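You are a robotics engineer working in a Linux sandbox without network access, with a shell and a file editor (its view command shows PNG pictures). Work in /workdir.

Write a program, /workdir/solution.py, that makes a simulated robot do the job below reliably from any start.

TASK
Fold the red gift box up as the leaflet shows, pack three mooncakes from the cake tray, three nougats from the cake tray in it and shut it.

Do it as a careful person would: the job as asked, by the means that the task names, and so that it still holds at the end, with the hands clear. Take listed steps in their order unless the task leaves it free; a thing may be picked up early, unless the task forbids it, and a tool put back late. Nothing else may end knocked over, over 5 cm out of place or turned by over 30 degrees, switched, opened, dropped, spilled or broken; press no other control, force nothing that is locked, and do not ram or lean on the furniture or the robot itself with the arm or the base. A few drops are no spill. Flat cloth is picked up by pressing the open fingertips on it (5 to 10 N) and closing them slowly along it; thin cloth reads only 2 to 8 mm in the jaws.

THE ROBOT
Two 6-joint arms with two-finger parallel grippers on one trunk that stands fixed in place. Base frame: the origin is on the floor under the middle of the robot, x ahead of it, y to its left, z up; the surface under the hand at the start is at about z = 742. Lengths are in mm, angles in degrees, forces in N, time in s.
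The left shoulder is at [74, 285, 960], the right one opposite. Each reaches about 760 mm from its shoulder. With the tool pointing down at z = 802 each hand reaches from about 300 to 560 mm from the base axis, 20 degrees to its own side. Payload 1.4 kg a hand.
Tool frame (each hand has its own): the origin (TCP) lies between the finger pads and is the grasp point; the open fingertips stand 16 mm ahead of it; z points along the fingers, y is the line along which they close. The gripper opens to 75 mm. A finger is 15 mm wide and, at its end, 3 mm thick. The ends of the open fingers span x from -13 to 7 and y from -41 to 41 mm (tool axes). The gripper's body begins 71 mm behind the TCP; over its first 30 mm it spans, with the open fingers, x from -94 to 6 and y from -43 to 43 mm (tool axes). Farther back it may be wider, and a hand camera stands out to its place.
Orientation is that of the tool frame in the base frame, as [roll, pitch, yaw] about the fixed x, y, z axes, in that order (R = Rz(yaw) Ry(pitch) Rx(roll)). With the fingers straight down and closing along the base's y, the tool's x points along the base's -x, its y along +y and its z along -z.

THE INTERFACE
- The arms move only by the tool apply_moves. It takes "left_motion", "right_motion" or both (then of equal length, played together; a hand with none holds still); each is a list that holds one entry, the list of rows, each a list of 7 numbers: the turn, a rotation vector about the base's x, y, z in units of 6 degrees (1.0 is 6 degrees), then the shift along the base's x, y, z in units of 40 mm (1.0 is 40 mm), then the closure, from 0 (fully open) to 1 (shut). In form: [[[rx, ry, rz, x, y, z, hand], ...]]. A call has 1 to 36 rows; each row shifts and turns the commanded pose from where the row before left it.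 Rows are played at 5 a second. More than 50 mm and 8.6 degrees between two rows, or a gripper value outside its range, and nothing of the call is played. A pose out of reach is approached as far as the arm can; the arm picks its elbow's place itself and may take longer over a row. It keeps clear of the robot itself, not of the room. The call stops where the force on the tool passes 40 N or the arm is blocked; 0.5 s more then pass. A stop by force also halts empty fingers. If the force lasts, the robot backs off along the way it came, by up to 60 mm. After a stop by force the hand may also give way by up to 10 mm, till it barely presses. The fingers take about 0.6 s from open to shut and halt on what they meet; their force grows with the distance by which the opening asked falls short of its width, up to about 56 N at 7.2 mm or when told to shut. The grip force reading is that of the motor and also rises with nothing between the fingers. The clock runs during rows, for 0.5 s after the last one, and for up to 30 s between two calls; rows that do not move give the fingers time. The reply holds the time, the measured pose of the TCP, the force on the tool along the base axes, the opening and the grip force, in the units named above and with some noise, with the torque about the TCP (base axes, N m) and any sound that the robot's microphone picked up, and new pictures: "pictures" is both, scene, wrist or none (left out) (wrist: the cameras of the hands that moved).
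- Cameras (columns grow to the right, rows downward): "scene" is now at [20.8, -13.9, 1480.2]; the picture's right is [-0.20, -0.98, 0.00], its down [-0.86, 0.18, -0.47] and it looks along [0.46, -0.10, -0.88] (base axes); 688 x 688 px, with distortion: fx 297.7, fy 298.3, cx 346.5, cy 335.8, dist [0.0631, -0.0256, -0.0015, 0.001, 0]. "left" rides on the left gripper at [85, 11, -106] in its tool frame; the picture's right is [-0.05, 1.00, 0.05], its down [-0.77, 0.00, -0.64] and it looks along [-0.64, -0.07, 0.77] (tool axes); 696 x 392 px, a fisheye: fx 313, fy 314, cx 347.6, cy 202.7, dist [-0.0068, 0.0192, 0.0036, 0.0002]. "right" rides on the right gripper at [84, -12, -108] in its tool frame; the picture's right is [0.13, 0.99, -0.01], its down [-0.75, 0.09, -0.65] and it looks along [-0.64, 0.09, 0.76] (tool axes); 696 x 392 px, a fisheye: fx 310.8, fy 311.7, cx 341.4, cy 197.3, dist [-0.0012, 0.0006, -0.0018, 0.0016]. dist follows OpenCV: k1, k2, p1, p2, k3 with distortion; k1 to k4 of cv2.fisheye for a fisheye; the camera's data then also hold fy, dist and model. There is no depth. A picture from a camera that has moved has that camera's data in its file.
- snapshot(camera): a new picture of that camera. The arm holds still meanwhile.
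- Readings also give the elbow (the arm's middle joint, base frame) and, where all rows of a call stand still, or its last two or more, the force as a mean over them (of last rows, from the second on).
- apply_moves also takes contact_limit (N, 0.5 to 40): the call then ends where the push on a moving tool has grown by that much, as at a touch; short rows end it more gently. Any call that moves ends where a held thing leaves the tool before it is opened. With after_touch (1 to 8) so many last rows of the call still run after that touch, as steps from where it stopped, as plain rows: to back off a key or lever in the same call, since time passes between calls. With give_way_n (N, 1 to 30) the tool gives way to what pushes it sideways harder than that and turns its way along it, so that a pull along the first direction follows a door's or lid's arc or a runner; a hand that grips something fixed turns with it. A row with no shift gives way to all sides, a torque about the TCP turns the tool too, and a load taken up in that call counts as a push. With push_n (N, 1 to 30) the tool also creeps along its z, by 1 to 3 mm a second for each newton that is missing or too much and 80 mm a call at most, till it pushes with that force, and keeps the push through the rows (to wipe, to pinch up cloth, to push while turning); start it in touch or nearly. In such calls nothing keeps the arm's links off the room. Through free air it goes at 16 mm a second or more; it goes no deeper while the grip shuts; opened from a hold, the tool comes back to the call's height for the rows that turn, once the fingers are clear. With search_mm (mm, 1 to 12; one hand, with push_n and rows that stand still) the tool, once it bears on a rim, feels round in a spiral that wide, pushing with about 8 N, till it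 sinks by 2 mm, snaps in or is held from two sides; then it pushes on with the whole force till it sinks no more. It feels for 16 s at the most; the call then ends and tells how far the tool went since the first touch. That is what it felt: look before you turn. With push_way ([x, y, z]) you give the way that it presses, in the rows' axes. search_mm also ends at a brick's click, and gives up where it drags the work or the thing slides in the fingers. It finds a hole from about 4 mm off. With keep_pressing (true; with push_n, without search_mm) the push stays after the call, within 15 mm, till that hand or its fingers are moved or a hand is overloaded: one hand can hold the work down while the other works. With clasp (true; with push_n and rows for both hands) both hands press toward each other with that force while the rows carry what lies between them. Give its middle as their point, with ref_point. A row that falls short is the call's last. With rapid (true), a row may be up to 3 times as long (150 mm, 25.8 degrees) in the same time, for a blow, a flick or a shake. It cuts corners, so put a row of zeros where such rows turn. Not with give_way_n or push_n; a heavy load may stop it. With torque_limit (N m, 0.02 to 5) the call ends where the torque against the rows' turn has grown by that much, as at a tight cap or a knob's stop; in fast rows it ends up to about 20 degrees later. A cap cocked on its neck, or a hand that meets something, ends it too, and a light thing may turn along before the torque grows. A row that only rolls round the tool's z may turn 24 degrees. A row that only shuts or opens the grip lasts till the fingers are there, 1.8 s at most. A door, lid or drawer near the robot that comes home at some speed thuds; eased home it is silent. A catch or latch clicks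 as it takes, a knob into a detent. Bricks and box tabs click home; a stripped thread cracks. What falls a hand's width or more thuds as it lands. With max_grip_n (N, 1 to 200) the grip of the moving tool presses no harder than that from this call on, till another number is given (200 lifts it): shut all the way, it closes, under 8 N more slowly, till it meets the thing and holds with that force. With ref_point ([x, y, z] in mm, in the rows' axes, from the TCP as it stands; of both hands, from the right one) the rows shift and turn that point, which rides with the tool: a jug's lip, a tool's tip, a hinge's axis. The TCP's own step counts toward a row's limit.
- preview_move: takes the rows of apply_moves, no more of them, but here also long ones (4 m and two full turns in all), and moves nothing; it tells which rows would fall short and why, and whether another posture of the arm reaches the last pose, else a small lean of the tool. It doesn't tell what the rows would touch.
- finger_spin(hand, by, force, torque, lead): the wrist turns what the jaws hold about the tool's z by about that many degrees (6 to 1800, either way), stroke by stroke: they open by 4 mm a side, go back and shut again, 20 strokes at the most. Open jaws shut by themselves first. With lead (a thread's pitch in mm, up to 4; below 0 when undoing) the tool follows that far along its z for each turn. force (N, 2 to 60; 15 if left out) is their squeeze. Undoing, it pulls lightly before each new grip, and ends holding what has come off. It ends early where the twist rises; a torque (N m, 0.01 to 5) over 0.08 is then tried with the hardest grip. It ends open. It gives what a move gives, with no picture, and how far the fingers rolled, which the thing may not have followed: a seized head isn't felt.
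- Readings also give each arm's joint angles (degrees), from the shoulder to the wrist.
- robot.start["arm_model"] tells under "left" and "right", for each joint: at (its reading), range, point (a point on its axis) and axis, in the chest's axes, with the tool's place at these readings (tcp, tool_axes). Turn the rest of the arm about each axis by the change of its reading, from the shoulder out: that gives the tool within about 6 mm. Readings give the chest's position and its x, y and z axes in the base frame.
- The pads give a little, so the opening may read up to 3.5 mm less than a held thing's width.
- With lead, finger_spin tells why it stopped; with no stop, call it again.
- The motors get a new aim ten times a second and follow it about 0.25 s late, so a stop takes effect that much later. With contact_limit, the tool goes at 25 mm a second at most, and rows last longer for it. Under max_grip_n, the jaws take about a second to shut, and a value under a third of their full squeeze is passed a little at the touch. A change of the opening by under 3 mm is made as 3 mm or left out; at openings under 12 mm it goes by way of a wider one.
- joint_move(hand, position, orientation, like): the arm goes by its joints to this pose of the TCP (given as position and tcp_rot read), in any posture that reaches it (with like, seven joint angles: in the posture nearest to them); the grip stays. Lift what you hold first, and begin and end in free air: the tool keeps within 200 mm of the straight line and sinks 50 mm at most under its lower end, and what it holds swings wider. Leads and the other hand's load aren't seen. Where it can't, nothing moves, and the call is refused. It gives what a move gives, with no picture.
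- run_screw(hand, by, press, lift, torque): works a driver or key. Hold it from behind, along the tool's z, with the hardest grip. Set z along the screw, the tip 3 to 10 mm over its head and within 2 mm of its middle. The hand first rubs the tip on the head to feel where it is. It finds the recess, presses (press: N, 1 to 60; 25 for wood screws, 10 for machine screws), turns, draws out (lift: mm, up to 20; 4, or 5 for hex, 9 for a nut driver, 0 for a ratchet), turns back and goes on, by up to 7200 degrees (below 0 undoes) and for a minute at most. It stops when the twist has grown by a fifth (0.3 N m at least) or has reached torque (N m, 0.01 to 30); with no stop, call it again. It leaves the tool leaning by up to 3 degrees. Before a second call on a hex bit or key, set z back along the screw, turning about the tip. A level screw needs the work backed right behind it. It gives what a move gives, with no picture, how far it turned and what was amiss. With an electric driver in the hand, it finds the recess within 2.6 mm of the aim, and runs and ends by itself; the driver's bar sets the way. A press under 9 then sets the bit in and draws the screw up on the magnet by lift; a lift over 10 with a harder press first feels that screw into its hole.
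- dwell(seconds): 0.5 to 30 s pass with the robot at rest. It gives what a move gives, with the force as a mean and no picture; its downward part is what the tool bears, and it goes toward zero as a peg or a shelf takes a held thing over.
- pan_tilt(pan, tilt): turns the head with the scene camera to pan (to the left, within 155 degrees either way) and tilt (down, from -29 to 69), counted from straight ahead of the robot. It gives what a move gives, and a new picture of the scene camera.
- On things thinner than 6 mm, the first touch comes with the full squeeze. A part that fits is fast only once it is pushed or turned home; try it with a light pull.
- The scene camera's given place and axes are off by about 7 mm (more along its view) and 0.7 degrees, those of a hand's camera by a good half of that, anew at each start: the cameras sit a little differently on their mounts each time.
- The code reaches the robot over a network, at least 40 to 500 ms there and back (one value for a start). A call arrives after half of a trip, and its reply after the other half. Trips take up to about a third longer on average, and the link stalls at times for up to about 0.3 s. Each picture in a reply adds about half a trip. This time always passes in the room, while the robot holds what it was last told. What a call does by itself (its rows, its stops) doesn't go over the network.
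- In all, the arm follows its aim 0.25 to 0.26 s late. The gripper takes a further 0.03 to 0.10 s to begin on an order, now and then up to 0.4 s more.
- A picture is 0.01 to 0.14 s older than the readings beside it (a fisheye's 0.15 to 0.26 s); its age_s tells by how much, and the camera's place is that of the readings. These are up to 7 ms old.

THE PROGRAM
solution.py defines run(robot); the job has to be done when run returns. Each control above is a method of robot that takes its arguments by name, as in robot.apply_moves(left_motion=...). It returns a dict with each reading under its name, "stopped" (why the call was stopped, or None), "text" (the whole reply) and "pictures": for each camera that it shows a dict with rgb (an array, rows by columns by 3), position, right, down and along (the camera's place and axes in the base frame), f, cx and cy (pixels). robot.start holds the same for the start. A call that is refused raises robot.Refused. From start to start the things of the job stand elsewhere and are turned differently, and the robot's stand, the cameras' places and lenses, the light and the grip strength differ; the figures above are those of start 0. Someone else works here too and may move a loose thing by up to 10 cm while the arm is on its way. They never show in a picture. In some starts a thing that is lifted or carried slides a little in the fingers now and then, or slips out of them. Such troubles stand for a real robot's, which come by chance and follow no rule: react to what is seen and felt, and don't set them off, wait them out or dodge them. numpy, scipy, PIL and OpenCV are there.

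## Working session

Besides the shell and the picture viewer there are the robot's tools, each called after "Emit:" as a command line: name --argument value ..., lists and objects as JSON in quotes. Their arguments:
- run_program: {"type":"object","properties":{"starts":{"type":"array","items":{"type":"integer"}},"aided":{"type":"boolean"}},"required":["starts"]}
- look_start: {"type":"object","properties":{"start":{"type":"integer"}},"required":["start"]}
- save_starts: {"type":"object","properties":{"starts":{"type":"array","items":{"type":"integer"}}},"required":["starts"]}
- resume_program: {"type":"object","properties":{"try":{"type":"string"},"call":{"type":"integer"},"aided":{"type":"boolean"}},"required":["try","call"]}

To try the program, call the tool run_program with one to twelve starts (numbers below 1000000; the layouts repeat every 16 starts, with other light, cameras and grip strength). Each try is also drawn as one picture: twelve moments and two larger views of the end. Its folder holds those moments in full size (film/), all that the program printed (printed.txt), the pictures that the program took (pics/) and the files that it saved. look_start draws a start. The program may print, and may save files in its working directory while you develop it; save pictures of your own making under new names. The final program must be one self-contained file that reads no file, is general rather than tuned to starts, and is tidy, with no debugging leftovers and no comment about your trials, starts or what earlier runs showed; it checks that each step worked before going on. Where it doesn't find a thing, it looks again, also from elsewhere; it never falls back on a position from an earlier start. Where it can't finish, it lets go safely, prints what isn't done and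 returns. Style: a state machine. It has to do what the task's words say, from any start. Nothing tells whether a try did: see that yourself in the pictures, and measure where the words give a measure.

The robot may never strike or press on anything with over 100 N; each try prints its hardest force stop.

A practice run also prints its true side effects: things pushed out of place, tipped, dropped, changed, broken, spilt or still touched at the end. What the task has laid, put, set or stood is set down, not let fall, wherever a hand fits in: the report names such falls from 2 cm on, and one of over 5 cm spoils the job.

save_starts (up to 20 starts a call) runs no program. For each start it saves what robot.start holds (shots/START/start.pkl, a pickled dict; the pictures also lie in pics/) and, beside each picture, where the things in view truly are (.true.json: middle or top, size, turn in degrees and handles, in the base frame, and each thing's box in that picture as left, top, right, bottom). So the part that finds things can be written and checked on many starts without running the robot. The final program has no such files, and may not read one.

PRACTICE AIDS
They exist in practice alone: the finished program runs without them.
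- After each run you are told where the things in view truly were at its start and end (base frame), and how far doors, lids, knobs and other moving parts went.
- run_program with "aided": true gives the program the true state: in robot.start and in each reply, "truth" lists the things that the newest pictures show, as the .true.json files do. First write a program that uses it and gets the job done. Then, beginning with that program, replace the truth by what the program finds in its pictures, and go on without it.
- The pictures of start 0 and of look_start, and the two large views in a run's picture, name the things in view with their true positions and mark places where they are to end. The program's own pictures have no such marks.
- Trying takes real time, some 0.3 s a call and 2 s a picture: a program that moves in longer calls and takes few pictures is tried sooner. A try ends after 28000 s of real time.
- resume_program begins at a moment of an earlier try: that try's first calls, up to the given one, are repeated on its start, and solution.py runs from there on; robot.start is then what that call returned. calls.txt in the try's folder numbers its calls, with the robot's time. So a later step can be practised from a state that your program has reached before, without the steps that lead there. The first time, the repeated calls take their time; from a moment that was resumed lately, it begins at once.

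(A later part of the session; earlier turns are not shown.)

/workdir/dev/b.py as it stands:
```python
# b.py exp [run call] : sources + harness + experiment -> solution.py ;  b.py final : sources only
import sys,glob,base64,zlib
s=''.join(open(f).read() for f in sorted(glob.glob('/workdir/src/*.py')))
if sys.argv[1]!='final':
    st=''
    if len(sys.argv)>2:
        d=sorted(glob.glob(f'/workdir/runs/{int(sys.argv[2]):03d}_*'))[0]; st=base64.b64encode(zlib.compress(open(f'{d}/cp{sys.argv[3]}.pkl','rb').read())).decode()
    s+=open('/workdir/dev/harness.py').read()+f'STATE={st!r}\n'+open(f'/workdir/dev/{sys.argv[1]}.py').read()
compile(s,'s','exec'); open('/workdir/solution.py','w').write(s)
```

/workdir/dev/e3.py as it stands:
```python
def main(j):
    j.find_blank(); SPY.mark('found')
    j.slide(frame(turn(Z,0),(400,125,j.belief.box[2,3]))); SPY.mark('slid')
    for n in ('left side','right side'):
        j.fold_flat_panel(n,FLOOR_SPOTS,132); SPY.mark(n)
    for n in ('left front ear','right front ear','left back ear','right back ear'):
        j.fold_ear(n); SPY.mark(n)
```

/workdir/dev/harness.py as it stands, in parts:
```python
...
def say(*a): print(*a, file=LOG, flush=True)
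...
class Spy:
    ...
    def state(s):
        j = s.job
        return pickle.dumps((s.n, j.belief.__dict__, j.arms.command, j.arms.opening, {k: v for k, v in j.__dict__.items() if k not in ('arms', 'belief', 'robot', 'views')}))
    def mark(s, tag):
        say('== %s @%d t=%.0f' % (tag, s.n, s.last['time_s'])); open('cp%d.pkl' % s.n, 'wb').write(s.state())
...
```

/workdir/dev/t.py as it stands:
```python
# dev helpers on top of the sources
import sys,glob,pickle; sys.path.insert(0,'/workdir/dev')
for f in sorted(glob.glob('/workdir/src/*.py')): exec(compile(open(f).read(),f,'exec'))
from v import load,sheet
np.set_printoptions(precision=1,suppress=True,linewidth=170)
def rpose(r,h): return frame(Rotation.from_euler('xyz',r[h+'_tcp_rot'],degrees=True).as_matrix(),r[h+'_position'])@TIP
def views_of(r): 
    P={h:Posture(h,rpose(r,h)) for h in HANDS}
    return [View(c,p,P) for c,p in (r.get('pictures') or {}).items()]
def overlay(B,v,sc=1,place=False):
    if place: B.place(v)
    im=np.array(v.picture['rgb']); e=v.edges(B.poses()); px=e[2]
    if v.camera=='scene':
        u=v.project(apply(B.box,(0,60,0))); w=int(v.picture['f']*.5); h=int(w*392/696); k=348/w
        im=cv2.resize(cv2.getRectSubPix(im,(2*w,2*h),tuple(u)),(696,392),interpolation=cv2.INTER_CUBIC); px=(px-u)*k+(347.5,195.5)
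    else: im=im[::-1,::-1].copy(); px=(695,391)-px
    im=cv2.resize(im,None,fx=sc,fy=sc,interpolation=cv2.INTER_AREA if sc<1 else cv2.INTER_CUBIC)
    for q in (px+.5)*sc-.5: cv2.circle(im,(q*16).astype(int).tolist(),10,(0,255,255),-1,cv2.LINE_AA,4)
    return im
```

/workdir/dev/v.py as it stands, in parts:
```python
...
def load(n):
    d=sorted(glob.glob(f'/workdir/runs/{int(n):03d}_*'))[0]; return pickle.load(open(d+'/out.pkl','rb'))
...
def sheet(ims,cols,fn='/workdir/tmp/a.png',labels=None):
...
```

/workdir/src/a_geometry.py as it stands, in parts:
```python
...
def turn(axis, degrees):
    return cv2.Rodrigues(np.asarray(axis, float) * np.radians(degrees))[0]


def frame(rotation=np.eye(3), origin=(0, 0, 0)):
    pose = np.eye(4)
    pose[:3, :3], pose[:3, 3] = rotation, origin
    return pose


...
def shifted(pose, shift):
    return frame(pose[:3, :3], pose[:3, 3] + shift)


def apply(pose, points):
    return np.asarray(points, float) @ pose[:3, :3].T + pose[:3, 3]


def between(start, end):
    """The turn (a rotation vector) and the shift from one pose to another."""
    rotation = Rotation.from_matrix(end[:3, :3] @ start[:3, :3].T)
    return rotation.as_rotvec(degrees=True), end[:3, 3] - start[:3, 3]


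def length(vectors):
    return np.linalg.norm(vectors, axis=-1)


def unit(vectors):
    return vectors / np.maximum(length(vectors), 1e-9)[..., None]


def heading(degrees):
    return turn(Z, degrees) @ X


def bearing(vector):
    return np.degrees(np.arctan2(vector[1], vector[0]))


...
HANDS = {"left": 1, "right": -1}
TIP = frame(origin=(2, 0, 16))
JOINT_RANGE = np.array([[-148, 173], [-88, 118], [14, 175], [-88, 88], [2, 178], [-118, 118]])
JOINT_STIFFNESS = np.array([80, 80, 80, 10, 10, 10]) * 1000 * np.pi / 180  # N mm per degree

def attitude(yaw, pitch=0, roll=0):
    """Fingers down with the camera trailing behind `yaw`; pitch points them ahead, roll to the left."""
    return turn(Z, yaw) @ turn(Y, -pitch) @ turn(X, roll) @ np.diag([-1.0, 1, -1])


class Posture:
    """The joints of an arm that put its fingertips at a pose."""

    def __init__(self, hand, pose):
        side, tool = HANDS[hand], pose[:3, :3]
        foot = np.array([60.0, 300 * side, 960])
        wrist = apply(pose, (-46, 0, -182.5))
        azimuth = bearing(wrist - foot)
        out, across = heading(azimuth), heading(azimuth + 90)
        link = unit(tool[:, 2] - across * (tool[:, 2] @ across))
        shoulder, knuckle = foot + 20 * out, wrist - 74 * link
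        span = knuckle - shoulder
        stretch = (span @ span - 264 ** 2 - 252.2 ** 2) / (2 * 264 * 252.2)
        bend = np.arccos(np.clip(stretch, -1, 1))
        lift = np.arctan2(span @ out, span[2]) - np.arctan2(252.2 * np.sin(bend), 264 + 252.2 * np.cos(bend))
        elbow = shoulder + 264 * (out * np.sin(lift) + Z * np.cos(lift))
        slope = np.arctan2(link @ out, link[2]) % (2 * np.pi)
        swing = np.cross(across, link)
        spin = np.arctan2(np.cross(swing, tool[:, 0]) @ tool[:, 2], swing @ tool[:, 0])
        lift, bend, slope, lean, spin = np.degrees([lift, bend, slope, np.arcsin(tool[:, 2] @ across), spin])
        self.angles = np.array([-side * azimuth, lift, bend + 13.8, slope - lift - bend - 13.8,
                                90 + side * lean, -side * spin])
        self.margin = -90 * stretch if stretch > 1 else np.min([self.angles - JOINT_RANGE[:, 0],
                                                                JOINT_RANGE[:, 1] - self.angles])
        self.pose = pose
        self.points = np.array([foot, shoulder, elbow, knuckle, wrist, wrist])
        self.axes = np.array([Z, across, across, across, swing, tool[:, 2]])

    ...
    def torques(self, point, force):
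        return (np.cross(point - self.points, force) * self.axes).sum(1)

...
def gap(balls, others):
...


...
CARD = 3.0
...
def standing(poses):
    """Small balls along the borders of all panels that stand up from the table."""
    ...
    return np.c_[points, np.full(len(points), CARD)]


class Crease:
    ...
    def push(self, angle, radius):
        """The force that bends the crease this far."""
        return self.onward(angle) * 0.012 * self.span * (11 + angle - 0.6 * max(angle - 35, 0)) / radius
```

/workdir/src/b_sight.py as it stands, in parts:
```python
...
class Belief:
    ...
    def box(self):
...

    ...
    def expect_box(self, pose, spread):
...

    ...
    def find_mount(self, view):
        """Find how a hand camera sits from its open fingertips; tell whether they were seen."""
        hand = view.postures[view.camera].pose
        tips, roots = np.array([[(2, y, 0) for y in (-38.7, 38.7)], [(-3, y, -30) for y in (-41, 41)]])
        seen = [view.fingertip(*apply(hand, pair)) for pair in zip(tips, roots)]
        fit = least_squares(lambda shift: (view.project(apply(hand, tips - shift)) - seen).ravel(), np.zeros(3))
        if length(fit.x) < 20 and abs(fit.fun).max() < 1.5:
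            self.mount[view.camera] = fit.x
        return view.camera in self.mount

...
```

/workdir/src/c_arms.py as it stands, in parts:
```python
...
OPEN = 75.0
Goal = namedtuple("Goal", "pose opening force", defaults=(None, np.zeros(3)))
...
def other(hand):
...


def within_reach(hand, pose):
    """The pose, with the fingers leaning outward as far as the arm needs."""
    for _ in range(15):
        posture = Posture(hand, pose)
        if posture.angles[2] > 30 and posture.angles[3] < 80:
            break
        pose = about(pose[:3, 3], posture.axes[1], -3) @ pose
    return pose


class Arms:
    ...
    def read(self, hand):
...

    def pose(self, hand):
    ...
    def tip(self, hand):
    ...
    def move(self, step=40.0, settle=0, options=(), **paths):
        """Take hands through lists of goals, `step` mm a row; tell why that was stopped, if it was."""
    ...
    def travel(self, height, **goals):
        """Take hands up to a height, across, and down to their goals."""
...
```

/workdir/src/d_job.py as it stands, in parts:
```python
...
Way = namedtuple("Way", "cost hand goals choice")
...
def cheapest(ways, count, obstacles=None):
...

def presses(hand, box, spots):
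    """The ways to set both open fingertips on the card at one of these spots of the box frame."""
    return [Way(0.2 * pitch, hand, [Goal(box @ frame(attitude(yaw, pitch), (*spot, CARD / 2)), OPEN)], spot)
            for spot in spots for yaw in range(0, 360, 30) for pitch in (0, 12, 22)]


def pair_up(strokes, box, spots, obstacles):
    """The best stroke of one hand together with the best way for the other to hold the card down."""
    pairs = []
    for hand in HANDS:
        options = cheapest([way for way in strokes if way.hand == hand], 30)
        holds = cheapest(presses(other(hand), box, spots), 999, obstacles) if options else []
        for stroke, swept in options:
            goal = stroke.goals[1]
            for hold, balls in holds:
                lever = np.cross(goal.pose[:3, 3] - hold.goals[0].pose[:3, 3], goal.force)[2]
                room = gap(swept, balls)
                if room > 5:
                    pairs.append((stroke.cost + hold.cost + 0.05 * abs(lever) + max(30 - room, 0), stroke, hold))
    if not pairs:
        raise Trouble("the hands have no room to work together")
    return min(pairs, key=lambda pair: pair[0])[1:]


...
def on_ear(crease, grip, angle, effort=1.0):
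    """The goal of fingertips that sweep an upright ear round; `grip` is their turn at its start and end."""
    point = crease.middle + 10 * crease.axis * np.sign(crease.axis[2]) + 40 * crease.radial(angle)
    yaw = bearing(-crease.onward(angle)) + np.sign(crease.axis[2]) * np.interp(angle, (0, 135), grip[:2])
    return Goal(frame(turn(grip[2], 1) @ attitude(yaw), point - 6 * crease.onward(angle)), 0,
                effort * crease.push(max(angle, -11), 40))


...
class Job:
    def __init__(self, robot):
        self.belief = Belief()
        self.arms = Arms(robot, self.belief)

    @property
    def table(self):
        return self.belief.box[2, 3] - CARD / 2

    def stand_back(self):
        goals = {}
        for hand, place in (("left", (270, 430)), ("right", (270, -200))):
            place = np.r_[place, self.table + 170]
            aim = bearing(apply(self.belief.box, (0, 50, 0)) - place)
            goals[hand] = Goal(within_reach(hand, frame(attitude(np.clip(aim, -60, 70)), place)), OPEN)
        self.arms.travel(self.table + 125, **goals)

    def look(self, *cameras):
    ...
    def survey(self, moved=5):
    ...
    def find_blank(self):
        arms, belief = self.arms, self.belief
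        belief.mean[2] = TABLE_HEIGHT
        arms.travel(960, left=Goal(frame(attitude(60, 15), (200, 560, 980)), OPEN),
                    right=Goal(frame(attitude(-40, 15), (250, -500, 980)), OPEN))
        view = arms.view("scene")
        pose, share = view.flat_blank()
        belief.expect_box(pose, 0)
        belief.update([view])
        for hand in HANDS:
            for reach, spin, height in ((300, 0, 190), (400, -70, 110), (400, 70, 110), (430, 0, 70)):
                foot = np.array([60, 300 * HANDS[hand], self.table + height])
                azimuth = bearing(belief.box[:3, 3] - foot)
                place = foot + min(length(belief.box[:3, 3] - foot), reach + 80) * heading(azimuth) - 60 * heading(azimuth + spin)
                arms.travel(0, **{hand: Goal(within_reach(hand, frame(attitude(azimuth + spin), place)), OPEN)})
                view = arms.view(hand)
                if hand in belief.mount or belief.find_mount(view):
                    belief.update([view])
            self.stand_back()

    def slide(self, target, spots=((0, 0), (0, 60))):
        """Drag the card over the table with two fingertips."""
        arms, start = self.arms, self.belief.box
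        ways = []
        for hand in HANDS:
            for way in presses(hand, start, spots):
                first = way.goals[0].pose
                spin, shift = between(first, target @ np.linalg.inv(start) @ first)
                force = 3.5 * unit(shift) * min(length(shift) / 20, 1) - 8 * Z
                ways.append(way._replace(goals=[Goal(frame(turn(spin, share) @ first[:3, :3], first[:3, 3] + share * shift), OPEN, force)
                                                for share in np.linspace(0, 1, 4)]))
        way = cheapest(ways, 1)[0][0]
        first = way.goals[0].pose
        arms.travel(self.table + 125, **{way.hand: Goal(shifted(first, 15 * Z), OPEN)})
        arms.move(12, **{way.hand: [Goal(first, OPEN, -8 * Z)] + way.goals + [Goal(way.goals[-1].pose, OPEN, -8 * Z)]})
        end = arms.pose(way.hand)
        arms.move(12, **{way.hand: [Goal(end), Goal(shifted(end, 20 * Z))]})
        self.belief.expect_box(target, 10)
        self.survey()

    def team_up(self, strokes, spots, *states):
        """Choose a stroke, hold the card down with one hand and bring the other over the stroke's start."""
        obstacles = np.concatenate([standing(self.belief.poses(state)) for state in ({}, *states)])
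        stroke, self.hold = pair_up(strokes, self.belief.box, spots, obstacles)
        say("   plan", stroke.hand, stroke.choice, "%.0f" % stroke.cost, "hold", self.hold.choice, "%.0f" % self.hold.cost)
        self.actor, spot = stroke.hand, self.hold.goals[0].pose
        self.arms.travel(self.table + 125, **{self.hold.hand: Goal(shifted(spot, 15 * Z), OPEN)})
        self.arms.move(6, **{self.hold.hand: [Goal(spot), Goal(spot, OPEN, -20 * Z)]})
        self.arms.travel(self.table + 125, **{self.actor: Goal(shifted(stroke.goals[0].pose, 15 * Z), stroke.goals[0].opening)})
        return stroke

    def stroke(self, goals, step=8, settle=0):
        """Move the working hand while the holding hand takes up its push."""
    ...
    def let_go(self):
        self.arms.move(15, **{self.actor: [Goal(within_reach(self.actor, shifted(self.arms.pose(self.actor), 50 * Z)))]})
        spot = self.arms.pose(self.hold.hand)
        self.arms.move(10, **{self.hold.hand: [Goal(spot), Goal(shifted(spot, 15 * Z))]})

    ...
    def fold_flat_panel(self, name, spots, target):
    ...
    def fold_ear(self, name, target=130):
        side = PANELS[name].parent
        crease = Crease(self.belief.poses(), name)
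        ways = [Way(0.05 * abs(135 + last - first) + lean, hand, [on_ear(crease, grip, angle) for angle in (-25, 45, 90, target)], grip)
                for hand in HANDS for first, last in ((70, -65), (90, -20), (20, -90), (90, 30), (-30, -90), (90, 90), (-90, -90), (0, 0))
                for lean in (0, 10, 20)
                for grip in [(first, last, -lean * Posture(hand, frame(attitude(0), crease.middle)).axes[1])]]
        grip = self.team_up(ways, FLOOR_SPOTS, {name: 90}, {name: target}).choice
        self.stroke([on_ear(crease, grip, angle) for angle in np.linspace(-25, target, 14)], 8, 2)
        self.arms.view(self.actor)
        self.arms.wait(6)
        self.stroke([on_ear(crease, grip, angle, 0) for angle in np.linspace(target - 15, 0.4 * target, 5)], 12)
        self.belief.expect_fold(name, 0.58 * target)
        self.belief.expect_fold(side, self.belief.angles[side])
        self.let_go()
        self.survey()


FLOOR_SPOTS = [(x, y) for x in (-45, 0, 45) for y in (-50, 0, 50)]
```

```bash
cd /workdir && cat > tmp/t4.py <<'E'
exec(open('dev/t.py').read())
D=[]
for n in (12,13,14,15,16,17,18):
    try: L=load(n)
    except Exception as e: continue
    bad=False
    for tag,cmd,r in L[1:]:
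        if r.get('stopped') or 'out of reach' in r['text']: bad=bad or 'contact' not in str(r.get('stopped'))
        if 'left_position' not in r: continue
        for h in HANDS:
            P=Posture(h,rpose(r,h)); C=Posture(h,frame(cmd[h][1],cmd[h][0])@TIP)
            s=HANDS[h]; d=(C.angles-P.angles)*[-s,1,1,1,-s,-s]
            F=np.array(r[h+'_contact_force']); M=np.array(r[h+'_torque'])
            tau=-(P.torques(np.array(r[h+'_position']),F)/1000+P.axes@M)
            D.append(np.r_[d,tau,n,s])
D=np.array(D); print(len(D))
for j in range(6):
    d,t=D[:,j],D[:,6+j]; r=least_squares(lambda k:k[0]*np.radians(d)+k[1]-t,[50,0],loss='soft_l1',f_scale=.3)
    print(j,'k',r.x[0].round(1),'off %.2f'%r.x[1],'res %.2f'%np.median(abs(r.fun)),'corr %.2f'%np.corrcoef(d,t)[0,1],'range',d.min().round(1),d.max().round(1))
print(D[np.argsort(-abs(D[:,7]))[:60:6]])
E
python tmp/t4.py
```

```text
232
0 k -9.7 off 0.10 res 0.18 corr -0.06 range -0.2 0.9
1 k -2.3 off 0.93 res 1.85 corr -0.09 range -0.7 12.7
2 k 175.3 off 0.64 res 0.70 corr 0.71 range -1.0 0.9
3 k 1.1 off -0.15 res 0.45 corr 0.15 range -13.1 0.7
4 k 8.7 off -0.04 res 0.08 corr 0.70 range -2.0 1.8
5 k 9.9 off -0.04 res 0.04 corr 0.77 range -1.6 0.9
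[[ 0.1  1.2  0.1 -1.3 -0.1 -0.3 -0.1  8.4  4.7  0.6 -0.  -0.  13.  -1. ]
 [ 0.1  1.2  0.1 -1.3 -0.1 -0.3 -0.3  8.1  4.6  0.7  0.1 -0.  13.  -1. ]
 [ 0.2  0.8  0.7 -0.7 -0.8  0.1  0.2  7.9  4.3  0.5 -0.1  0.  18.  -1. ]
 [ 0.1  0.8  0.9 -0.7 -0.9  0.1  0.2  7.7  4.   0.3 -0.1 -0.  18.  -1. ]
 [ 0.1  0.9  0.6 -0.4 -0.8  0.1  0.3  7.4  4.1  0.5 -0.2  0.  18.  -1. ]
 [ 0.1  0.8  0.7 -0.4 -1.   0.1  0.9  7.4  3.9  0.3 -0.4  0.1 18.  -1. ]
 [ 0.1  0.8  0.8 -0.9 -0.8  0.1  0.1  7.1  3.  -0.4 -0.1 -0.  17.  -1. ]
 [ 0.2  0.7  0.9 -0.9 -0.8  0.1  0.4  7.   2.8 -0.6 -0.2 -0.  18.  -1. ]
 [ 0.1  0.8  0.8 -0.9 -0.8  0.1  0.2  6.9  2.6 -0.6 -0.2 -0.  17.  -1. ]
 [ 0.2  0.8  0.7 -0.7 -0.8  0.1 -0.3  6.7  3.4  0.2 -0.1 -0.  17.  -1. ]]
```

```bash
cd /workdir && cat >> tmp/t4.py <<'E'
im=np.full((260,1500,3),255,np.uint8)
for j in range(6):
    sx,sy=((2,10) if j<3 else (7,2)); o=250*j+125
    cv2.line(im,(o-120,130),(o+120,130),(0,0,0)); cv2.line(im,(o,0),(o,260),(0,0,0))
    for d,t,s in D[abs(D[:,1])<2][:,[j,6+j,13]]:
        if abs(d)<sx: cv2.circle(im,(int(o+d/sx*120),int(130-t/sy*125)),2,(255,0,0) if s>0 else (0,0,255),-1)
sheet([im],1)
E
python tmp/t4.py >/dev/null
```

```text
(no output)
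```

View /workdir/tmp/a.png

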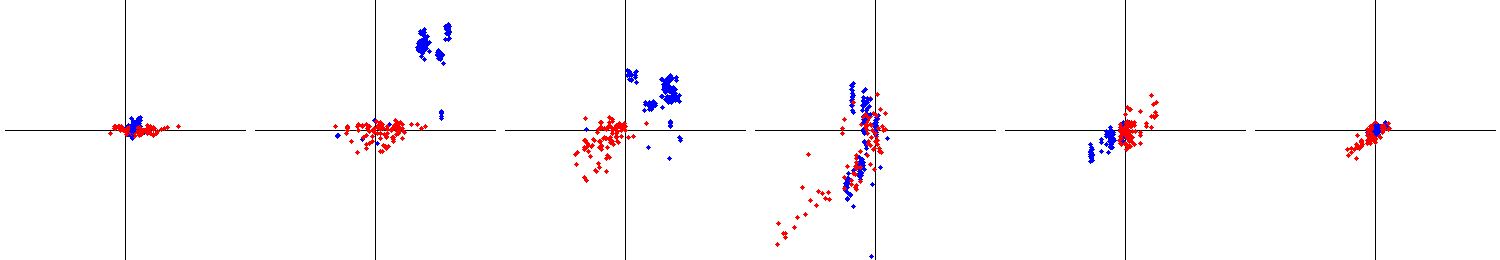

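```bash
cd /workdir && sed -i "s/('arms', 'belief', 'robot', 'views')/('arms', 'belief', 'robot', 'views', 'hold')/" dev/harness.py && cat > dev/e4.py <<'E'
def main(j):
    A=j.arms
    def rep(h):
        r=A.reading; P=Posture(h,A.read(h)); C=Posture(h,A.command[h]); s=HANDS[h]
        F=np.array(r.get(h+'_mean force',r[h+'_contact_force'])); M=np.array(r[h+'_torque'])
        say('      d',np.round((C.angles-P.angles)*[-s,1,1,1,-s,-s]*10,1),'tau',-(P.torques(np.array(r[h+'_position']),F)/1000+P.axes@M))
    for h,yaw,p in (('left',-20,0),('right',60,15)):
        T=j.belief.box@frame(attitude(yaw,p),(0,0,1.5))
        A.travel(860,**{h:Goal(shifted(T,10*Z),0)}); rep(h)
        for z in (3,0,-3,-6,-9,-12,-6,-3,0,3):
            A.move(4,2,**{h:[Goal(shifted(T,z*Z))]}); say(z); rep(h)
        if h=='left':
            A.move(4,1,**{h:[Goal(shifted(T,-2*Z))]})
            for d in ((0,40),(0,0),(-40,0),(0,0)):
                A.move(8,1,**{h:[Goal(shifted(T,(*d,-2)))]}); rep(h)
            for d in ((0,40),(0,0),(-40,0),(0,0)):
                A.move(8,1,dict(push_n=3),**{h:[Goal(shifted(T,(*d,-2)))]}); rep(h)
            A.command[h]=A.read(h)
        j.survey()
E
python dev/b.py e4 20 20
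```

```text
(no output)
```

Emit:
resume_program --try "020_start0" --call 20 --aided true

```text
start 0: the program ran to its end; ended at 103 s after 39 calls; force stops 0; side effects: none; picture: runs/021_start0/film.png
truly, at the start (base frame, mm): red gift box middle [425.0, 126.0, 744.0], turned -20.0 degrees; mooncake middle [471.0, -344.0, 756.0], turned 10.0 degrees; red gift box inside top [425.0, 128.0, 745.0], turned -20.0 degrees; mooncake middle [358.0, -272.0, 756.0], turned 133.0 degrees; mooncake middle [450.0, -170.0, 756.0], turned 145.0 degrees; nougat middle [388.0, -363.0, 756.0], turned 123.0 degrees; nougat middle [361.0, -186.0, 756.0], turned -17.0 degrees; nougat middle [459.0, -262.0, 756.0], turned 31.0 degrees; red gift box left front ear middle [265.0, 66.0, 744.0], turned to -0.0 degrees (shut 90.0, open 0.0); cake tray middle [414.0, -260.0, 749.0], turned -167.0 degrees; red gift box wall top middle [375.0, -8.0, 744.0], turned to -0.0 degrees (shut 90.0, open 0.0); red gift box inner wall middle [364.0, -35.0, 744.0], turned to -0.0 degrees (shut 90.0, open 0.0); red gift box front wall middle [385.0, 20.0, 744.0], turned to -0.0 degrees (shut 90.0, open 0.0); red gift box left side middle [305.0, 171.0, 744.0], turned to 0.0 degrees (shut 90.0, open 0.0); red gift box right front ear middle [505.0, -24.0, 744.0], turned to 0.0 degrees (shut 90.0, open 0.0); red gift box left back ear middle [344.0, 276.0, 744.0], turned to 0.0 degrees (shut 90.0, open 0.0)
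truly, at the end (base frame, mm): red gift box middle [409.0, 134.0, 744.0], turned -21.0 degrees; mooncake middle [471.0, -344.0, 756.0], turned 10.0 degrees; red gift box inside top [410.0, 135.0, 745.0], turned -21.0 degrees; mooncake middle [358.0, -272.0, 756.0], turned 133.0 degrees; mooncake middle [450.0, -170.0, 756.0], turned 145.0 degrees; nougat middle [388.0, -363.0, 756.0], turned 123.0 degrees; nougat middle [361.0, -186.0, 756.0], turned -17.0 degrees; nougat middle [459.0, -262.0, 756.0], turned 31.0 degrees; red gift box left lid wing middle [381.0, 386.0, 744.0], turned to 0.0 degrees (shut 90.0, open 0.0); cake tray middle [414.0, -260.0, 749.0], turned -167.0 degrees; red gift box left back ear middle [331.0, 285.0, 744.0], turned to 0.0 degrees (shut 90.0, open 0.0); red gift box inner wall middle [347.0, -27.0, 744.0], turned to -0.0 degrees (shut 90.0, open 0.0); red gift box wall top middle [357.0, 0.0, 744.0], turned to -0.0 degrees (shut 90.0, open 0.0); red gift box front wall middle [368.0, 28.0, 744.0], turned to 0.0 degrees (shut 90.0, open 0.0); red gift box lid middle [490.0, 340.0, 744.0], turned to -0.0 degrees (shut 90.0, open 0.0); red gift box left side middle [290.0, 180.0, 744.0], turned to 0.0 degrees (shut 90.0, open 0.0)
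truly, parts that move: red gift box left front ear turns from 90 (shut) to 0 (open) degrees: -0 at the start, -0 to -0 on the way, 0 at the end; red gift box wall top turns from 90 (shut) to 0 (open) degrees: -0 at the start, -0 to -0 on the way, -0 at the end; red gift box inner wall turns from 90 (shut) to 0 (open) degrees: -0 at the start, -0 to -0 on the way, -0 at the end; red gift box front wall turns from 90 (shut) to 0 (open) degrees: -0 at the start, -0 to -0 on the way, 0 at the end; red gift box left side turns from 90 (shut) to 0 (open) degrees: 0 at the start, 0 to 0 on the way, 0 at the end; red gift box right front ear turns from 90 (shut) to 0 (open) degrees: 0 at the start, 0 to 0 on the way, 0 at the end; red gift box left back ear turns from 90 (shut) to 0 (open) degrees: 0 at the start, 0 to 0 on the way, 0 at the end; red gift box left lid wing turns from 90 (shut) to 0 (open) degrees: 0 at the start, 0 to 0 on the way, 0 at the end
```

```bash
cd /workdir && cut -c1-260 runs/021_start0/log.txt | tr -s ' ' | tr '\n' ' ' | sed 's/#/\n#/g'
```

```text
#21 l[1.4 -0.9 12.4] F(-0 0 2) w0  d [ 0.2 -1. 4.6 -2.4 -1.4 2.4] tau [ 0. 0.6 0.2 -0.2 0. -0. ] 
#22 l[-0.4 -0.3 5.4] F(-0 0 1) w0 3  d [-0.3 1.9 -1.4 -0.2 -1.1 1.9] tau [-0. 0.5 0.1 -0.2 0.1 -0. ] 
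#23 l[-0.6 0.1 3.4] F(0 -1 4) w0 0  d [-0.7 2.6 -0.4 -2.9 -0.9 2.5] tau [ 0.1 1.6 0.8 -0.1 0.1 -0. ] 
#24 l[-0.8 0.4 2.7] F(0 -1 8) w0 -3  d [-1. 5.5 -0.2 -6. -0.9 2.2] tau [ 0.2 3.4 1.6 -0.3 0. 0. ] 
#25 l[-1.1 -0.6 2.2] F(-2 0 12) w0 -6  d [ 0.4 7.9 1.5 -11.2 -0.6 2.7] tau [ 0. 4.3 1.4 -1.1 0.1 -0. ] 
#26 l[-1.4 -0.1 1.8] F(3 -2 16) w0 -9  d [ 0. 10.7 2.6 -16. -0.4 2.2] tau [ 0.3 6.7 3.7 -0.1 0. -0. ] 
#27 l[-1.6 -0.0 1.3] F(3 -2 20) w0 -12  d [ -0.1 14.3 2.1 -19. -0.4 2.1] tau [ 0.3 8.6 5. 0. 0.1 -0. ] 
#28 l[-1.0 0.3 2.4] F(4 -2 11) w0 -6  d [-0.7 9.2 -0.5 -9.4 -0.9 1.5] tau [ 0.2 5.3 3.6 0.5 0.1 -0.1] 
#29 l[-0.9 0.2 2.6] F(2 -1 8) w0 -3  d [-0.7 5.7 -0.9 -5.6 -0.9 1.5] tau [ 0.1 4. 2.3 0.1 0.1 -0. ] 
#30 l[-0.8 0.2 3.2] F(1 -0 4) w0 0  d [-0.7 2.8 -1.4 -2.2 -0.9 1.5] tau [ 0.2 2.1 1.3 0.1 -0. 0. ] 
#31 l[-0.5 0.7 4.0] F(2 -2 1) w0 3  d [-1.6 0.9 -3. 2.4 -1.1 1.6] tau [ 0.3 0.8 1.1 0.7 -0.1 -0. ] 
#32 l[-0.7 0.7 3.2] F(5 -3 8) w0 
#33 l[-9.5 28.4 2.6] F(2 -5 9) w0 rgb=(425, 149, 744, -21, 0)  d [ 0.2 4.8 2.3 5.2 -23.9 11.3] tau [ 1.6 4.3 3.2 0.7 -0.6 0.1] 
#34 l[-5.2 6.4 3.1] F(-3 3 5) w0 rgb=(423, 137, 744, -21, 0)  d [ -1.4 4.8 -3.3 -12.7 14.4 -2.2] tau [-0.5 1.1 -0.5 -1.1 0.3 0. ] 
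#35 l[-20.1 -5.3 3.0] F(7 -1 9) w0 rgb=(410, 132, 744, -22, 0)  d [ -3.4 6.7 1.1 26.7 27.7 -10.5] tau [-0.9 4.7 4.1 1.3 0.7 -0.3] 
#36 l[-10.5 -0.9 3.8] F(-5 2 4) w0 rgb=(413, 131, 744, -21, 0)  d [ 1.5 6.1 -5.1 -20.5 -1.6 7.9] tau [ 0.2 0.4 -1.1 -1.4 -0.1 0.1] 
#37 l[-14.4 26.9 3.0] F(2 -4 6) w0 rgb=(417, 152, 744, -21, 0)  d [ 3.1 7.2 -2.6 -0.2 -22.5 13.2] tau [ 1.3 3. 2.4 0.6 -0.6 0.1] 
#38 l[-7.0 5.1 3.3] F(-2 2 4) w0 rgb=(418, 139, 744, -21, 0)  d [ -0.6 6.5 -6.3 -13.2 11.6 -0.4] tau [-0.6 1.2 -0.1 -0.8 0.4 -0.1] 
#39 l[-23.1 -7.2 3.0] F(6 -0 9) w0 rgb=(403, 134, 744, -22, 0)  d [-1.6 7.3 -0.5 22.8 24.8 -7.7] tau [-0.8 4.3 3.5 0.9 0.6 -0.2] 
#40 l[-9.6 -1.0 3.7] F(-6 2 4) w0 rgb=(409, 134, 744, -21, 0)  d [ 1.2 7.2 -6.8 -16.9 -2.3 7.5] tau [ 0.3 0.1 -1.7 -1.8 -0.1 0.1] 
#41 l[-250.8 242.2 164.1] F(2 1 0) w75 r[-30.4 -349.1 167.4] F(-2 -1 -0) w75  fit s1.00 l1.00 r1.00 [409.6 122.9 741.1 -22.1]  
#45 r[0.7 -2.0 8.3] F(1 1 0) w0  d [ 1.6 11.7 -31.1 20.3 2. 4.3] tau [ 0.2 0.2 0.3 0.2 -0.1 0. ] 
#46 r[0.7 -0.8 3.6] F(-3 -4 1) w0 3  d [ 1.3 5.4 -13.2 8.6 1.9 4. ] tau [ 0. -0.3 -1.1 -1.3 0. 0.1] 
#47 r[0.7 -1.1 2.8] F(-4 -5 5) w0 0  d [ 1.4 5.5 -8.2 2.5 2.1 4.1] tau [ 0. 1.6 0. -1.1 0. 0.1] 
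#48 r[0.6 -1.1 2.3] F(-4 -6 6) w0 -3  d [ 1.1 3.8 0.9 -6. 1.2 3.7] tau [ 0.1 2.4 0.3 -1.3 0. 0. ] 
#49 r[0.3 -0.6 1.6] F(-4 -6 9) w0 -6  d [ 0.7 -0.1 14.2 -16.3 1.7 4.2] tau [ 0.1 3.6 0.6 -1.7 0. 0.1] 
#50 r[0.2 -0.9 1.1] F(-4 -4 11) w0 -9  d [ 0.6 3.6 12.4 -18.3 1.6 4.1] tau [ 0.3 6.1 2.8 -0.2 -0. 0. ] 
#51 r[0.1 -1.3 0.3] F(-4 -4 15) w0 -12  d [ 0.7 8.2 8.1 -18.6 1.7 4.2] tau [ 0.3 7.4 3.5 -0.2 -0. 0. ] 
#52 r[1.0 -1.3 1.7] F(-4 -3 10) w0 -6  d [ 1.5 5.7 2.6 -9.6 1.4 4.1] tau [ 0. 4.1 1.4 -0.8 0. 0. ] 
#53 r[0.8 -1.0 2.5] F(1 0 7) w0 -3  d [ 1.2 3.1 2.8 -7.2 1.3 3.8] tau [ 0. 3.5 1.8 0.1 0. -0. ] 
#54 r[1.5 0.3 3.5] F(-0 -1 3) w0 0  d [ 1.6 1.2 1.8 -1.2 1.7 4.4] tau [ 0.3 0.2 -0.3 -0.6 -0.1 0. ] 
#55 r[0.9 0.6 4.8] F(-3 -5 2) w0 3  d [ 0.9 -0.7 1.8 0.7 1.5 3.8] tau [-0. -1. -1.5 -1.5 -0. 0.1] 
#56 l[-237.0 231.3 164.5] F(-1 0 -0) w75 r[-9.3 -351.1 168.0] F(2 2 0) w75  fit s1.00 l1.00 r0.99 [409.2 123.3 741.1 -22.1]  == end @59 t=102 
```

```bash
cd /workdir
python - <<'E'
import re
s=open('src/a_geometry.py').read()
s=s.replace("[80, 80, 80, 10, 10, 10]","[330, 330, 330, 12, 12, 12]").replace("0.012 * self.span","0.014 * self.span")
open('src/a_geometry.py','w').write(s)
s=open('src/b_sight.py').read()
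s=s.replace("(2, y, 0) for y","(2, y, -1.8) for y")
open('src/b_sight.py','w').write(s)
s=open('src/d_job.py').read()
a=s.index('def presses'); b=s.index('def pair_up')
s=s[:a]+'''def presses(hand, boxes, spots):
    """The ways to keep the shut fingertips on a spot of the box frame while the box takes these poses."""
    ways = []
    for spot in spots:
        points = [apply(box, (*spot, CARD / 2)) for box in boxes]
        for spin in (-90, -45, 0, 45, 90):
            for lean, toward in ((0, 0), (12, 0), (24, 0), (24, -60), (24, 60)):
                goals = [Goal(frame(leaning(hand, point, lean, toward) @ attitude(azimuth(hand, point) + spin), point), 0)
                         for point in points]
                ways.append(Way(0.2 * lean + 0.02 * abs(spin), hand, goals, (spot, spin, lean, toward)))
    return ways


'''+s[b:]
s=s.replace("presses(other(hand), box, spots)","presses(other(hand), [box], spots)").replace("0.05 * abs(lever)","0.02 * abs(lever)")
a=s.index('    def slide'); b=s.index('    def team_up')
s=s[:a]+'''    def slide(self, target, spots):
        """Drag the card over the table: with one fingertip, or with two far apart to turn it."""
        arms, start = self.arms, self.belief.box
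        spin, shift = between(start, target)
        boxes = [frame(turn(spin, share) @ start[:3, :3], start[:3, 3] + share * shift) for share in np.linspace(0, 1, 4)]
        obstacles = standing(self.belief.poses())
        options = {hand: cheapest(presses(hand, boxes, spots), 999) for hand in HANDS}
        if length(spin) < 1:
            teams = [(way.cost + length(np.subtract(way.choice[0], (0, 60))), [way]) for hand in HANDS for way, _ in options[hand]]
        else:
            teams = [(left.cost + right.cost - 0.2 * length(np.subtract(left.choice[0], right.choice[0])), [left, right])
                     for left, swept in options["left"] for right, balls in options["right"]
                     if length(np.subtract(left.choice[0], right.choice[0])) > 190 and gap(swept, balls) > 15]
        team = min(teams, key=lambda team: team[0])[1]
        say("   slide", [(way.hand, way.choice) for way in team])
        arms.travel(self.table + 125, **{way.hand: Goal(shifted(way.goals[0].pose, 15 * Z), 0) for way in team})
        paths = {}
        for way in team:
            poses = [goal.pose for goal in way.goals]
            pulls = [3 * unit(after[:3, 3] - before[:3, 3]) for before, after in zip(poses[:1] + poses, poses)]
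            paths[way.hand] = [Goal(pose, 0, pull - 7 * Z) for pose, pull in zip(poses, pulls)]
        arms.move(12, **paths)
        ends = {hand: arms.pose(hand) for hand in paths}
        arms.move(12, **{hand: [Goal(end), Goal(shifted(end, 20 * Z))] for hand, end in ends.items()})
        self.belief.expect_box(target, 10)
        self.survey()

'''+s[b:]
s=s.replace("Goal(shifted(spot, 15 * Z), OPEN)","Goal(shifted(spot, 15 * Z), 0)").replace("Goal(spot, OPEN, -20","Goal(spot, 0, -20")
s=s.replace("turn(grip[2], 1) @ attitude(yaw)","grip[2] @ attitude(yaw)").replace("-lean * Posture(hand, frame(attitude(0), crease.middle)).axes[1]","leaning(hand, crease.middle, lean)")
s=s.replace("azimuth = bearing(belief.box[:3, 3] - foot)","aim = bearing(belief.box[:3, 3] - foot)").replace("heading(azimuth) - 60 * heading(azimuth + spin)","heading(aim) - 60 * heading(aim + spin)").replace("attitude(azimuth + spin), place","attitude(aim + spin), place")
s=s.replace('stroke.hand, stroke.choice, "%.0f"','stroke.hand, [round(float(c)) for c in stroke.choice if np.ndim(c) == 0], "%.0f"')
open('src/d_job.py','w').write(s)
s=open('src/c_arms.py').read()
s=s.replace('''def within_reach''','''def leaning(hand, point, degrees, toward=0):
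    """The turn that tilts downward fingers away from their arm's foot, or `toward` degrees left of that."""
    return turn(heading(azimuth(hand, point) + toward - 90), degrees)


def within_reach''')
open('src/c_arms.py','w').write(s)
s=open('src/a_geometry.py').read()
s=s.replace('''TIP = frame''','''FOOT = {hand: np.array([60.0, 300 * side, 960]) for hand, side in HANDS.items()}
TIP = frame''').replace('''class Posture:''','''def azimuth(hand, point):
    return bearing(point - FOOT[hand])


class Posture:''').replace('''        side, tool = HANDS[hand], pose[:3, :3]
        foot = np.array([60.0, 300 * side, 960])
''','''        side, foot, tool = HANDS[hand], FOOT[hand], pose[:3, :3]
''').replace('''        azimuth = bearing(wrist - foot)
        out, across = heading(azimuth), heading(azimuth + 90)''','''        aim = azimuth(hand, wrist)
        out, across = heading(aim), heading(aim + 90)''').replace("[-side * azimuth,","[-side * aim,")
open('src/a_geometry.py','w').write(s)
E
sed -i 's/j.belief.box\[2,3\])));/j.belief.box[2,3])),[(0,-60),(0,60),(0,200),(0,280)]);/' dev/e3.py
python dev/b.py e3 && python dev/fake.py | head -8
```

```text
cpu 1.5238163471221924
== found @20 t=0
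   slide [('left', ((0, 280), 0, 0, 0)), ('right', ((0, -60), -90, 0, 0))]
== slid @27 t=0
   plan right [0, 1, 0, 12] 8 hold ((45, 50), 90, 0, 0) 2
Traceback (most recent call last):
  File "/workdir/solution.py", line 899, in run
    try: main(j)
```

Emit:
run_program --starts '[0]' --aided true

```text
start 0: the program ran to its end; ended at 70 s after 30 calls; force stops 0; side effects: gift is still touched; picture: runs/022_start0/film.png
truly, at the start (base frame, mm): red gift box middle [425.0, 126.0, 744.0], turned -20.0 degrees; mooncake middle [471.0, -344.0, 756.0], turned 10.0 degrees; red gift box inside top [425.0, 128.0, 745.0], turned -20.0 degrees; mooncake middle [358.0, -272.0, 756.0], turned 133.0 degrees; mooncake middle [450.0, -170.0, 756.0], turned 145.0 degrees; nougat middle [388.0, -363.0, 756.0], turned 123.0 degrees; nougat middle [361.0, -186.0, 756.0], turned -17.0 degrees; nougat middle [459.0, -262.0, 756.0], turned 31.0 degrees; red gift box left front ear middle [265.0, 66.0, 744.0], turned to -0.0 degrees (shut 90.0, open 0.0); cake tray middle [414.0, -260.0, 749.0], turned -167.0 degrees; red gift box wall top middle [375.0, -8.0, 744.0], turned to -0.0 degrees (shut 90.0, open 0.0); red gift box inner wall middle [364.0, -35.0, 744.0], turned to -0.0 degrees (shut 90.0, open 0.0); red gift box front wall middle [385.0, 20.0, 744.0], turned to -0.0 degrees (shut 90.0, open 0.0); red gift box left side middle [305.0, 171.0, 744.0], turned to 0.0 degrees (shut 90.0, open 0.0); red gift box right front ear middle [505.0, -24.0, 744.0], turned to 0.0 degrees (shut 90.0, open 0.0); red gift box left back ear middle [344.0, 276.0, 744.0], turned to 0.0 degrees (shut 90.0, open 0.0)
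truly, at the end (base frame, mm): red gift box middle [394.0, 136.0, 744.0], turned -6.0 degrees; mooncake middle [471.0, -344.0, 756.0], turned 10.0 degrees; red gift box inside top [395.0, 138.0, 745.0], turned -6.0 degrees; mooncake middle [450.0, -170.0, 756.0], turned 145.0 degrees; nougat middle [388.0, -363.0, 756.0], turned 123.0 degrees; nougat middle [361.0, -186.0, 756.0], turned -17.0 degrees; red gift box back wall middle [407.0, 249.0, 744.0], turned to 0.0 degrees (shut 90.0, open 0.0); red gift box right side middle [522.0, 122.0, 744.0], turned to 0.0 degrees (shut 90.0, open 0.0); red gift box right back ear middle [534.0, 234.0, 744.0], turned to 0.0 degrees (shut 90.0, open 0.0); red gift box left side middle [267.0, 150.0, 744.0], turned to 0.0 degrees (shut 90.0, open 0.0); red gift box left front ear middle [255.0, 38.0, 744.0], turned to 0.0 degrees (shut 90.0, open 0.0); red gift box front wall middle [382.0, 24.0, 744.0], turned to 0.0 degrees (shut 90.0, open 0.0); red gift box lid middle [419.0, 356.0, 744.0], turned to -0.0 degrees (shut 90.0, open 0.0); red gift box right front ear middle [509.0, 10.0, 744.0], turned to 0.0 degrees (shut 90.0, open 0.0); red gift box left back ear middle [279.0, 262.0, 744.0], turned to 0.0 degrees (shut 90.0, open 0.0); red gift box right lid wing middle [536.0, 347.0, 744.0], turned to 0.0 degrees (shut 90.0, open 0.0)
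truly, parts that move: red gift box left front ear turns from 90 (shut) to 0 (open) degrees: -0 at the start, -0 to -0 on the way, 0 at the end; red gift box wall top turns from 90 (shut) to 0 (open) degrees: -0 at the start, -0 to -0 on the way, 0 at the end; red gift box inner wall turns from 90 (shut) to 0 (open) degrees: -0 at the start, -0 to -0 on the way, 0 at the end; red gift box front wall turns from 90 (shut) to 0 (open) degrees: -0 at the start, -0 to -0 on the way, 0 at the end; red gift box left side turns from 90 (shut) to 0 (open) degrees: 0 at the start, 0 to 0 on the way, 0 at the end; red gift box right front ear turns from 90 (shut) to 0 (open) degrees: 0 at the start, 0 to 0 on the way, 0 at the end; red gift box left back ear turns from 90 (shut) to 0 (open) degrees: 0 at the start, 0 to 0 on the way, 0 at the end; red gift box left lid wing turns from 90 (shut) to 0 (open) degrees: 0 at the start, 0 to 0 on the way, 0 at the end
```

```bash
cd /workdir && cut -c1-260 runs/022_start0/log.txt | sed -n '21,150p'
```

```text
== found @20 t=44
   slide [('left', ((0, 280), 0, 0, 0)), ('right', ((0, -60), -90, 0, 0))]
#21 l[-2.9 278.1 16.0] F(-6 -1 0) w0 r[-1.2 -62.5 21.2] F(1 0 1) w0
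#22 l[-122.0 265.6 0.5] F(7 0 10) w0 r[-9.3 -54.3 -0.0] F(-6 -6 2) w0 rgb=(394, 136, 744, -6, 0)
#23 l[-122.0 263.3 19.0] F(0 0 -1) w0 r[-9.2 -53.3 18.4] F(0 -1 -1) w0
#24 l[-129.3 304.3 167.3] F(2 -0 1) w75 r[-129.1 -324.4 166.7] F(2 2 0) w75
   fit s1.00 l1.00 r0.99 [393.4 126.4 742.7  -7.1] 
== slid @27 t=59
   plan right [0, 1, 0, 12] 11 hold ((45, 50), 90, 0, 0) 2
#28 l[45.4 47.4 20.7] F(0 0 1) w0
#29 l[44.1 50.2 -1.0] F(1 -0 21) w0
#30 r[-162.6 -33.5 128.0] F(2 5 -0) w0 !right hand out of reach, approached as far as the arm can: row 10 (row 10: the arm would meet the other arm; short by 33.0 mm and 2.0 degrees)
):
  File "solution.py", line 899, in run
    try: main(j)
         ~~~~^^^
  File "solution.py", line 911, in main
    j.fold_flat_panel(n,FLOOR_SPOTS,132); SPY.mark(n)
    ~~~~~~~~~~~~~~~~~^^^^^^^^^^^^^^^^^^^
  File "solution.py", line 812, in fold_flat_panel
    grip = self.team_up(ways, spots, {name: 90}, {name: target}).choice
           ~~~~~~~~~~~~^^^^^^^^^^^^^^^^^^^^^^^^^^^^^^^^^^^^^^^^^
  File "solution.py", line 780, in team_up
    self.arms.travel(self.table + 125, **{self.actor: Goal(shifted(stroke.goals[0].pose, 15 * Z), stroke.goals[0].opening)})
    ~~~~~~~~~~~~~~~~^^^^^^^^^^^^^^^^^^^^^^^^^^^^^^^^^^^^^^^^^^^^^^^^^^^^^^^^^^^^^^^^^^^^^^^^^^^^^^^^^^^^^^^^^^^^^^^^^^^^^^^^
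  File "solution.py", line 603, in travel
    self.move(settle=1, **paths)
    ~~~~~~~~~^^^^^^^^^^^^^^^^^^^
  File "solution.py", line 580, in move
    raise Trouble(stopped)
<run_path>.Trouble: out of reach

== end @30 t=70
```

```bash
cd /workdir && python - <<'E'
s=open('src/d_job.py').read()
s=s.replace('''        self.arms.travel(self.table + 125, **{self.hold.hand: Goal(shifted(spot, 15 * Z), 0)})
''','''        self.arms.travel(self.headroom, **{way.hand: Goal(shifted(way.goals[0].pose, 15 * Z), way.goals[0].opening)
                                           for way in (stroke, self.hold)})
''').replace('''        self.arms.travel(self.table + 125, **{self.actor: Goal(shifted(stroke.goals[0].pose, 15 * Z), stroke.goals[0].opening)})
''','').replace("self.table + 125","self.headroom").replace('''    def stand_back''','''    @property
    def headroom(self):
        return standing(self.belief.poses())[:, 2].max(initial=self.table + 40) + 25

    def stand_back''').replace('''        arms.move(12, **paths)
''','''        arms.move(12, **paths)
        arms.move(12, **{hand: [path[-1]._replace(pose=shifted(path[-1].pose, (path[-1].pose[:3, 3] - arms.tip(hand)) * (1, 1, 0)))]
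                         for hand, path in paths.items()})
''').replace('''        self.arms.move(15, **{self.actor: [Goal(within_reach(self.actor, shifted(self.arms.pose(self.actor), 50 * Z)))]})
''','')
open('src/d_job.py','w').write(s)
E
cat > dev/e4.py <<'E'
def main(j):
    for n in ('left side','right side'):
        j.fold_flat_panel(n,FLOOR_SPOTS,132); SPY.mark(n)
    for n in ('left front ear','right front ear','left back ear','right back ear'):
        j.fold_ear(n); SPY.mark(n)
E
python dev/b.py e4 22 27
```

```text
(no output)
```

Emit:
resume_program --try "022_start0" --call 27 --aided true

```text
start 0: the program ran to its end; ended at 109 s after 17 calls; force stops 0; side effects: none; picture: runs/023_start0/film.png
truly, at the start (base frame, mm): red gift box middle [425.0, 126.0, 744.0], turned -20.0 degrees; mooncake middle [471.0, -344.0, 756.0], turned 10.0 degrees; red gift box inside top [425.0, 128.0, 745.0], turned -20.0 degrees; mooncake middle [358.0, -272.0, 756.0], turned 133.0 degrees; mooncake middle [450.0, -170.0, 756.0], turned 145.0 degrees; nougat middle [388.0, -363.0, 756.0], turned 123.0 degrees; nougat middle [361.0, -186.0, 756.0], turned -17.0 degrees; nougat middle [459.0, -262.0, 756.0], turned 31.0 degrees; red gift box left front ear middle [265.0, 66.0, 744.0], turned to -0.0 degrees (shut 90.0, open 0.0); cake tray middle [414.0, -260.0, 749.0], turned -167.0 degrees; red gift box wall top middle [375.0, -8.0, 744.0], turned to -0.0 degrees (shut 90.0, open 0.0); red gift box inner wall middle [364.0, -35.0, 744.0], turned to -0.0 degrees (shut 90.0, open 0.0); red gift box front wall middle [385.0, 20.0, 744.0], turned to -0.0 degrees (shut 90.0, open 0.0); red gift box left side middle [305.0, 171.0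, 744.0], turned to 0.0 degrees (shut 90.0, open 0.0); red gift box right front ear middle [505.0, -24.0, 744.0], turned to 0.0 degrees (shut 90.0, open 0.0); red gift box left back ear middle [344.0, 276.0, 744.0], turned to 0.0 degrees (shut 90.0, open 0.0)
truly, at the end (base frame, mm): red gift box middle [394.0, 136.0, 744.0], turned -6.0 degrees; mooncake middle [471.0, -344.0, 756.0], turned 10.0 degrees; red gift box inside top [394.0, 138.0, 745.0], turned -6.0 degrees; mooncake middle [358.0, -272.0, 756.0], turned 133.0 degrees; mooncake middle [450.0, -170.0, 756.0], turned 145.0 degrees; nougat middle [388.0, -363.0, 756.0], turned 123.0 degrees; nougat middle [361.0, -186.0, 756.0], turned -17.0 degrees; nougat middle [459.0, -262.0, 756.0], turned 31.0 degrees; red gift box right side middle [521.0, 122.0, 744.0], turned to 0.0 degrees (shut 90.0, open 0.0); red gift box left side middle [267.0, 150.0, 744.0], turned to 0.5 degrees (shut 90.0, open 0.0); red gift box right back ear middle [533.0, 234.0, 744.0], turned to 0.0 degrees (shut 90.0, open 0.0); red gift box front wall middle [382.0, 23.0, 744.0], turned to 0.0 degrees (shut 90.0, open 0.0); red gift box left front ear middle [254.0, 38.0, 744.0], turned to 0.0 degrees (shut 90.0, open 0.0); red gift box wall top middle [378.0, -6.0, 744.0], turned to -0.0 degrees (shut 90.0, open 0.0); red gift box right front ear middle [509.0, 10.0, 744.0], turned to 0.0 degrees (shut 90.0, open 0.0); red gift box back wall middle [406.0, 249.0, 744.0], turned to -0.0 degrees (shut 90.0, open 0.0)
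truly, parts that move: red gift box left front ear turns from 90 (shut) to 0 (open) degrees: -0 at the start, -0 to -0 on the way, 0 at the end; red gift box wall top turns from 90 (shut) to 0 (open) degrees: -0 at the start, -0 to -0 on the way, -0 at the end; red gift box inner wall turns from 90 (shut) to 0 (open) degrees: -0 at the start, -0 to -0 on the way, -0 at the end; red gift box front wall turns from 90 (shut) to 0 (open) degrees: -0 at the start, -0 to -0 on the way, 0 at the end; red gift box left side turns from 90 (shut) to 0 (open) degrees: 0 at the start, 0 to 0.5 on the way, 0.5 at the end; red gift box right front ear turns from 90 (shut) to 0 (open) degrees: 0 at the start, 0 to 0 on the way, 0 at the end; red gift box left back ear turns from 90 (shut) to 0 (open) degrees: 0 at the start, 0 to 0 on the way, 0 at the end; red gift box left lid wing turns from 90 (shut) to 0 (open) degrees: 0 at the start, 0 to 0 on the way, 0 at the end
```

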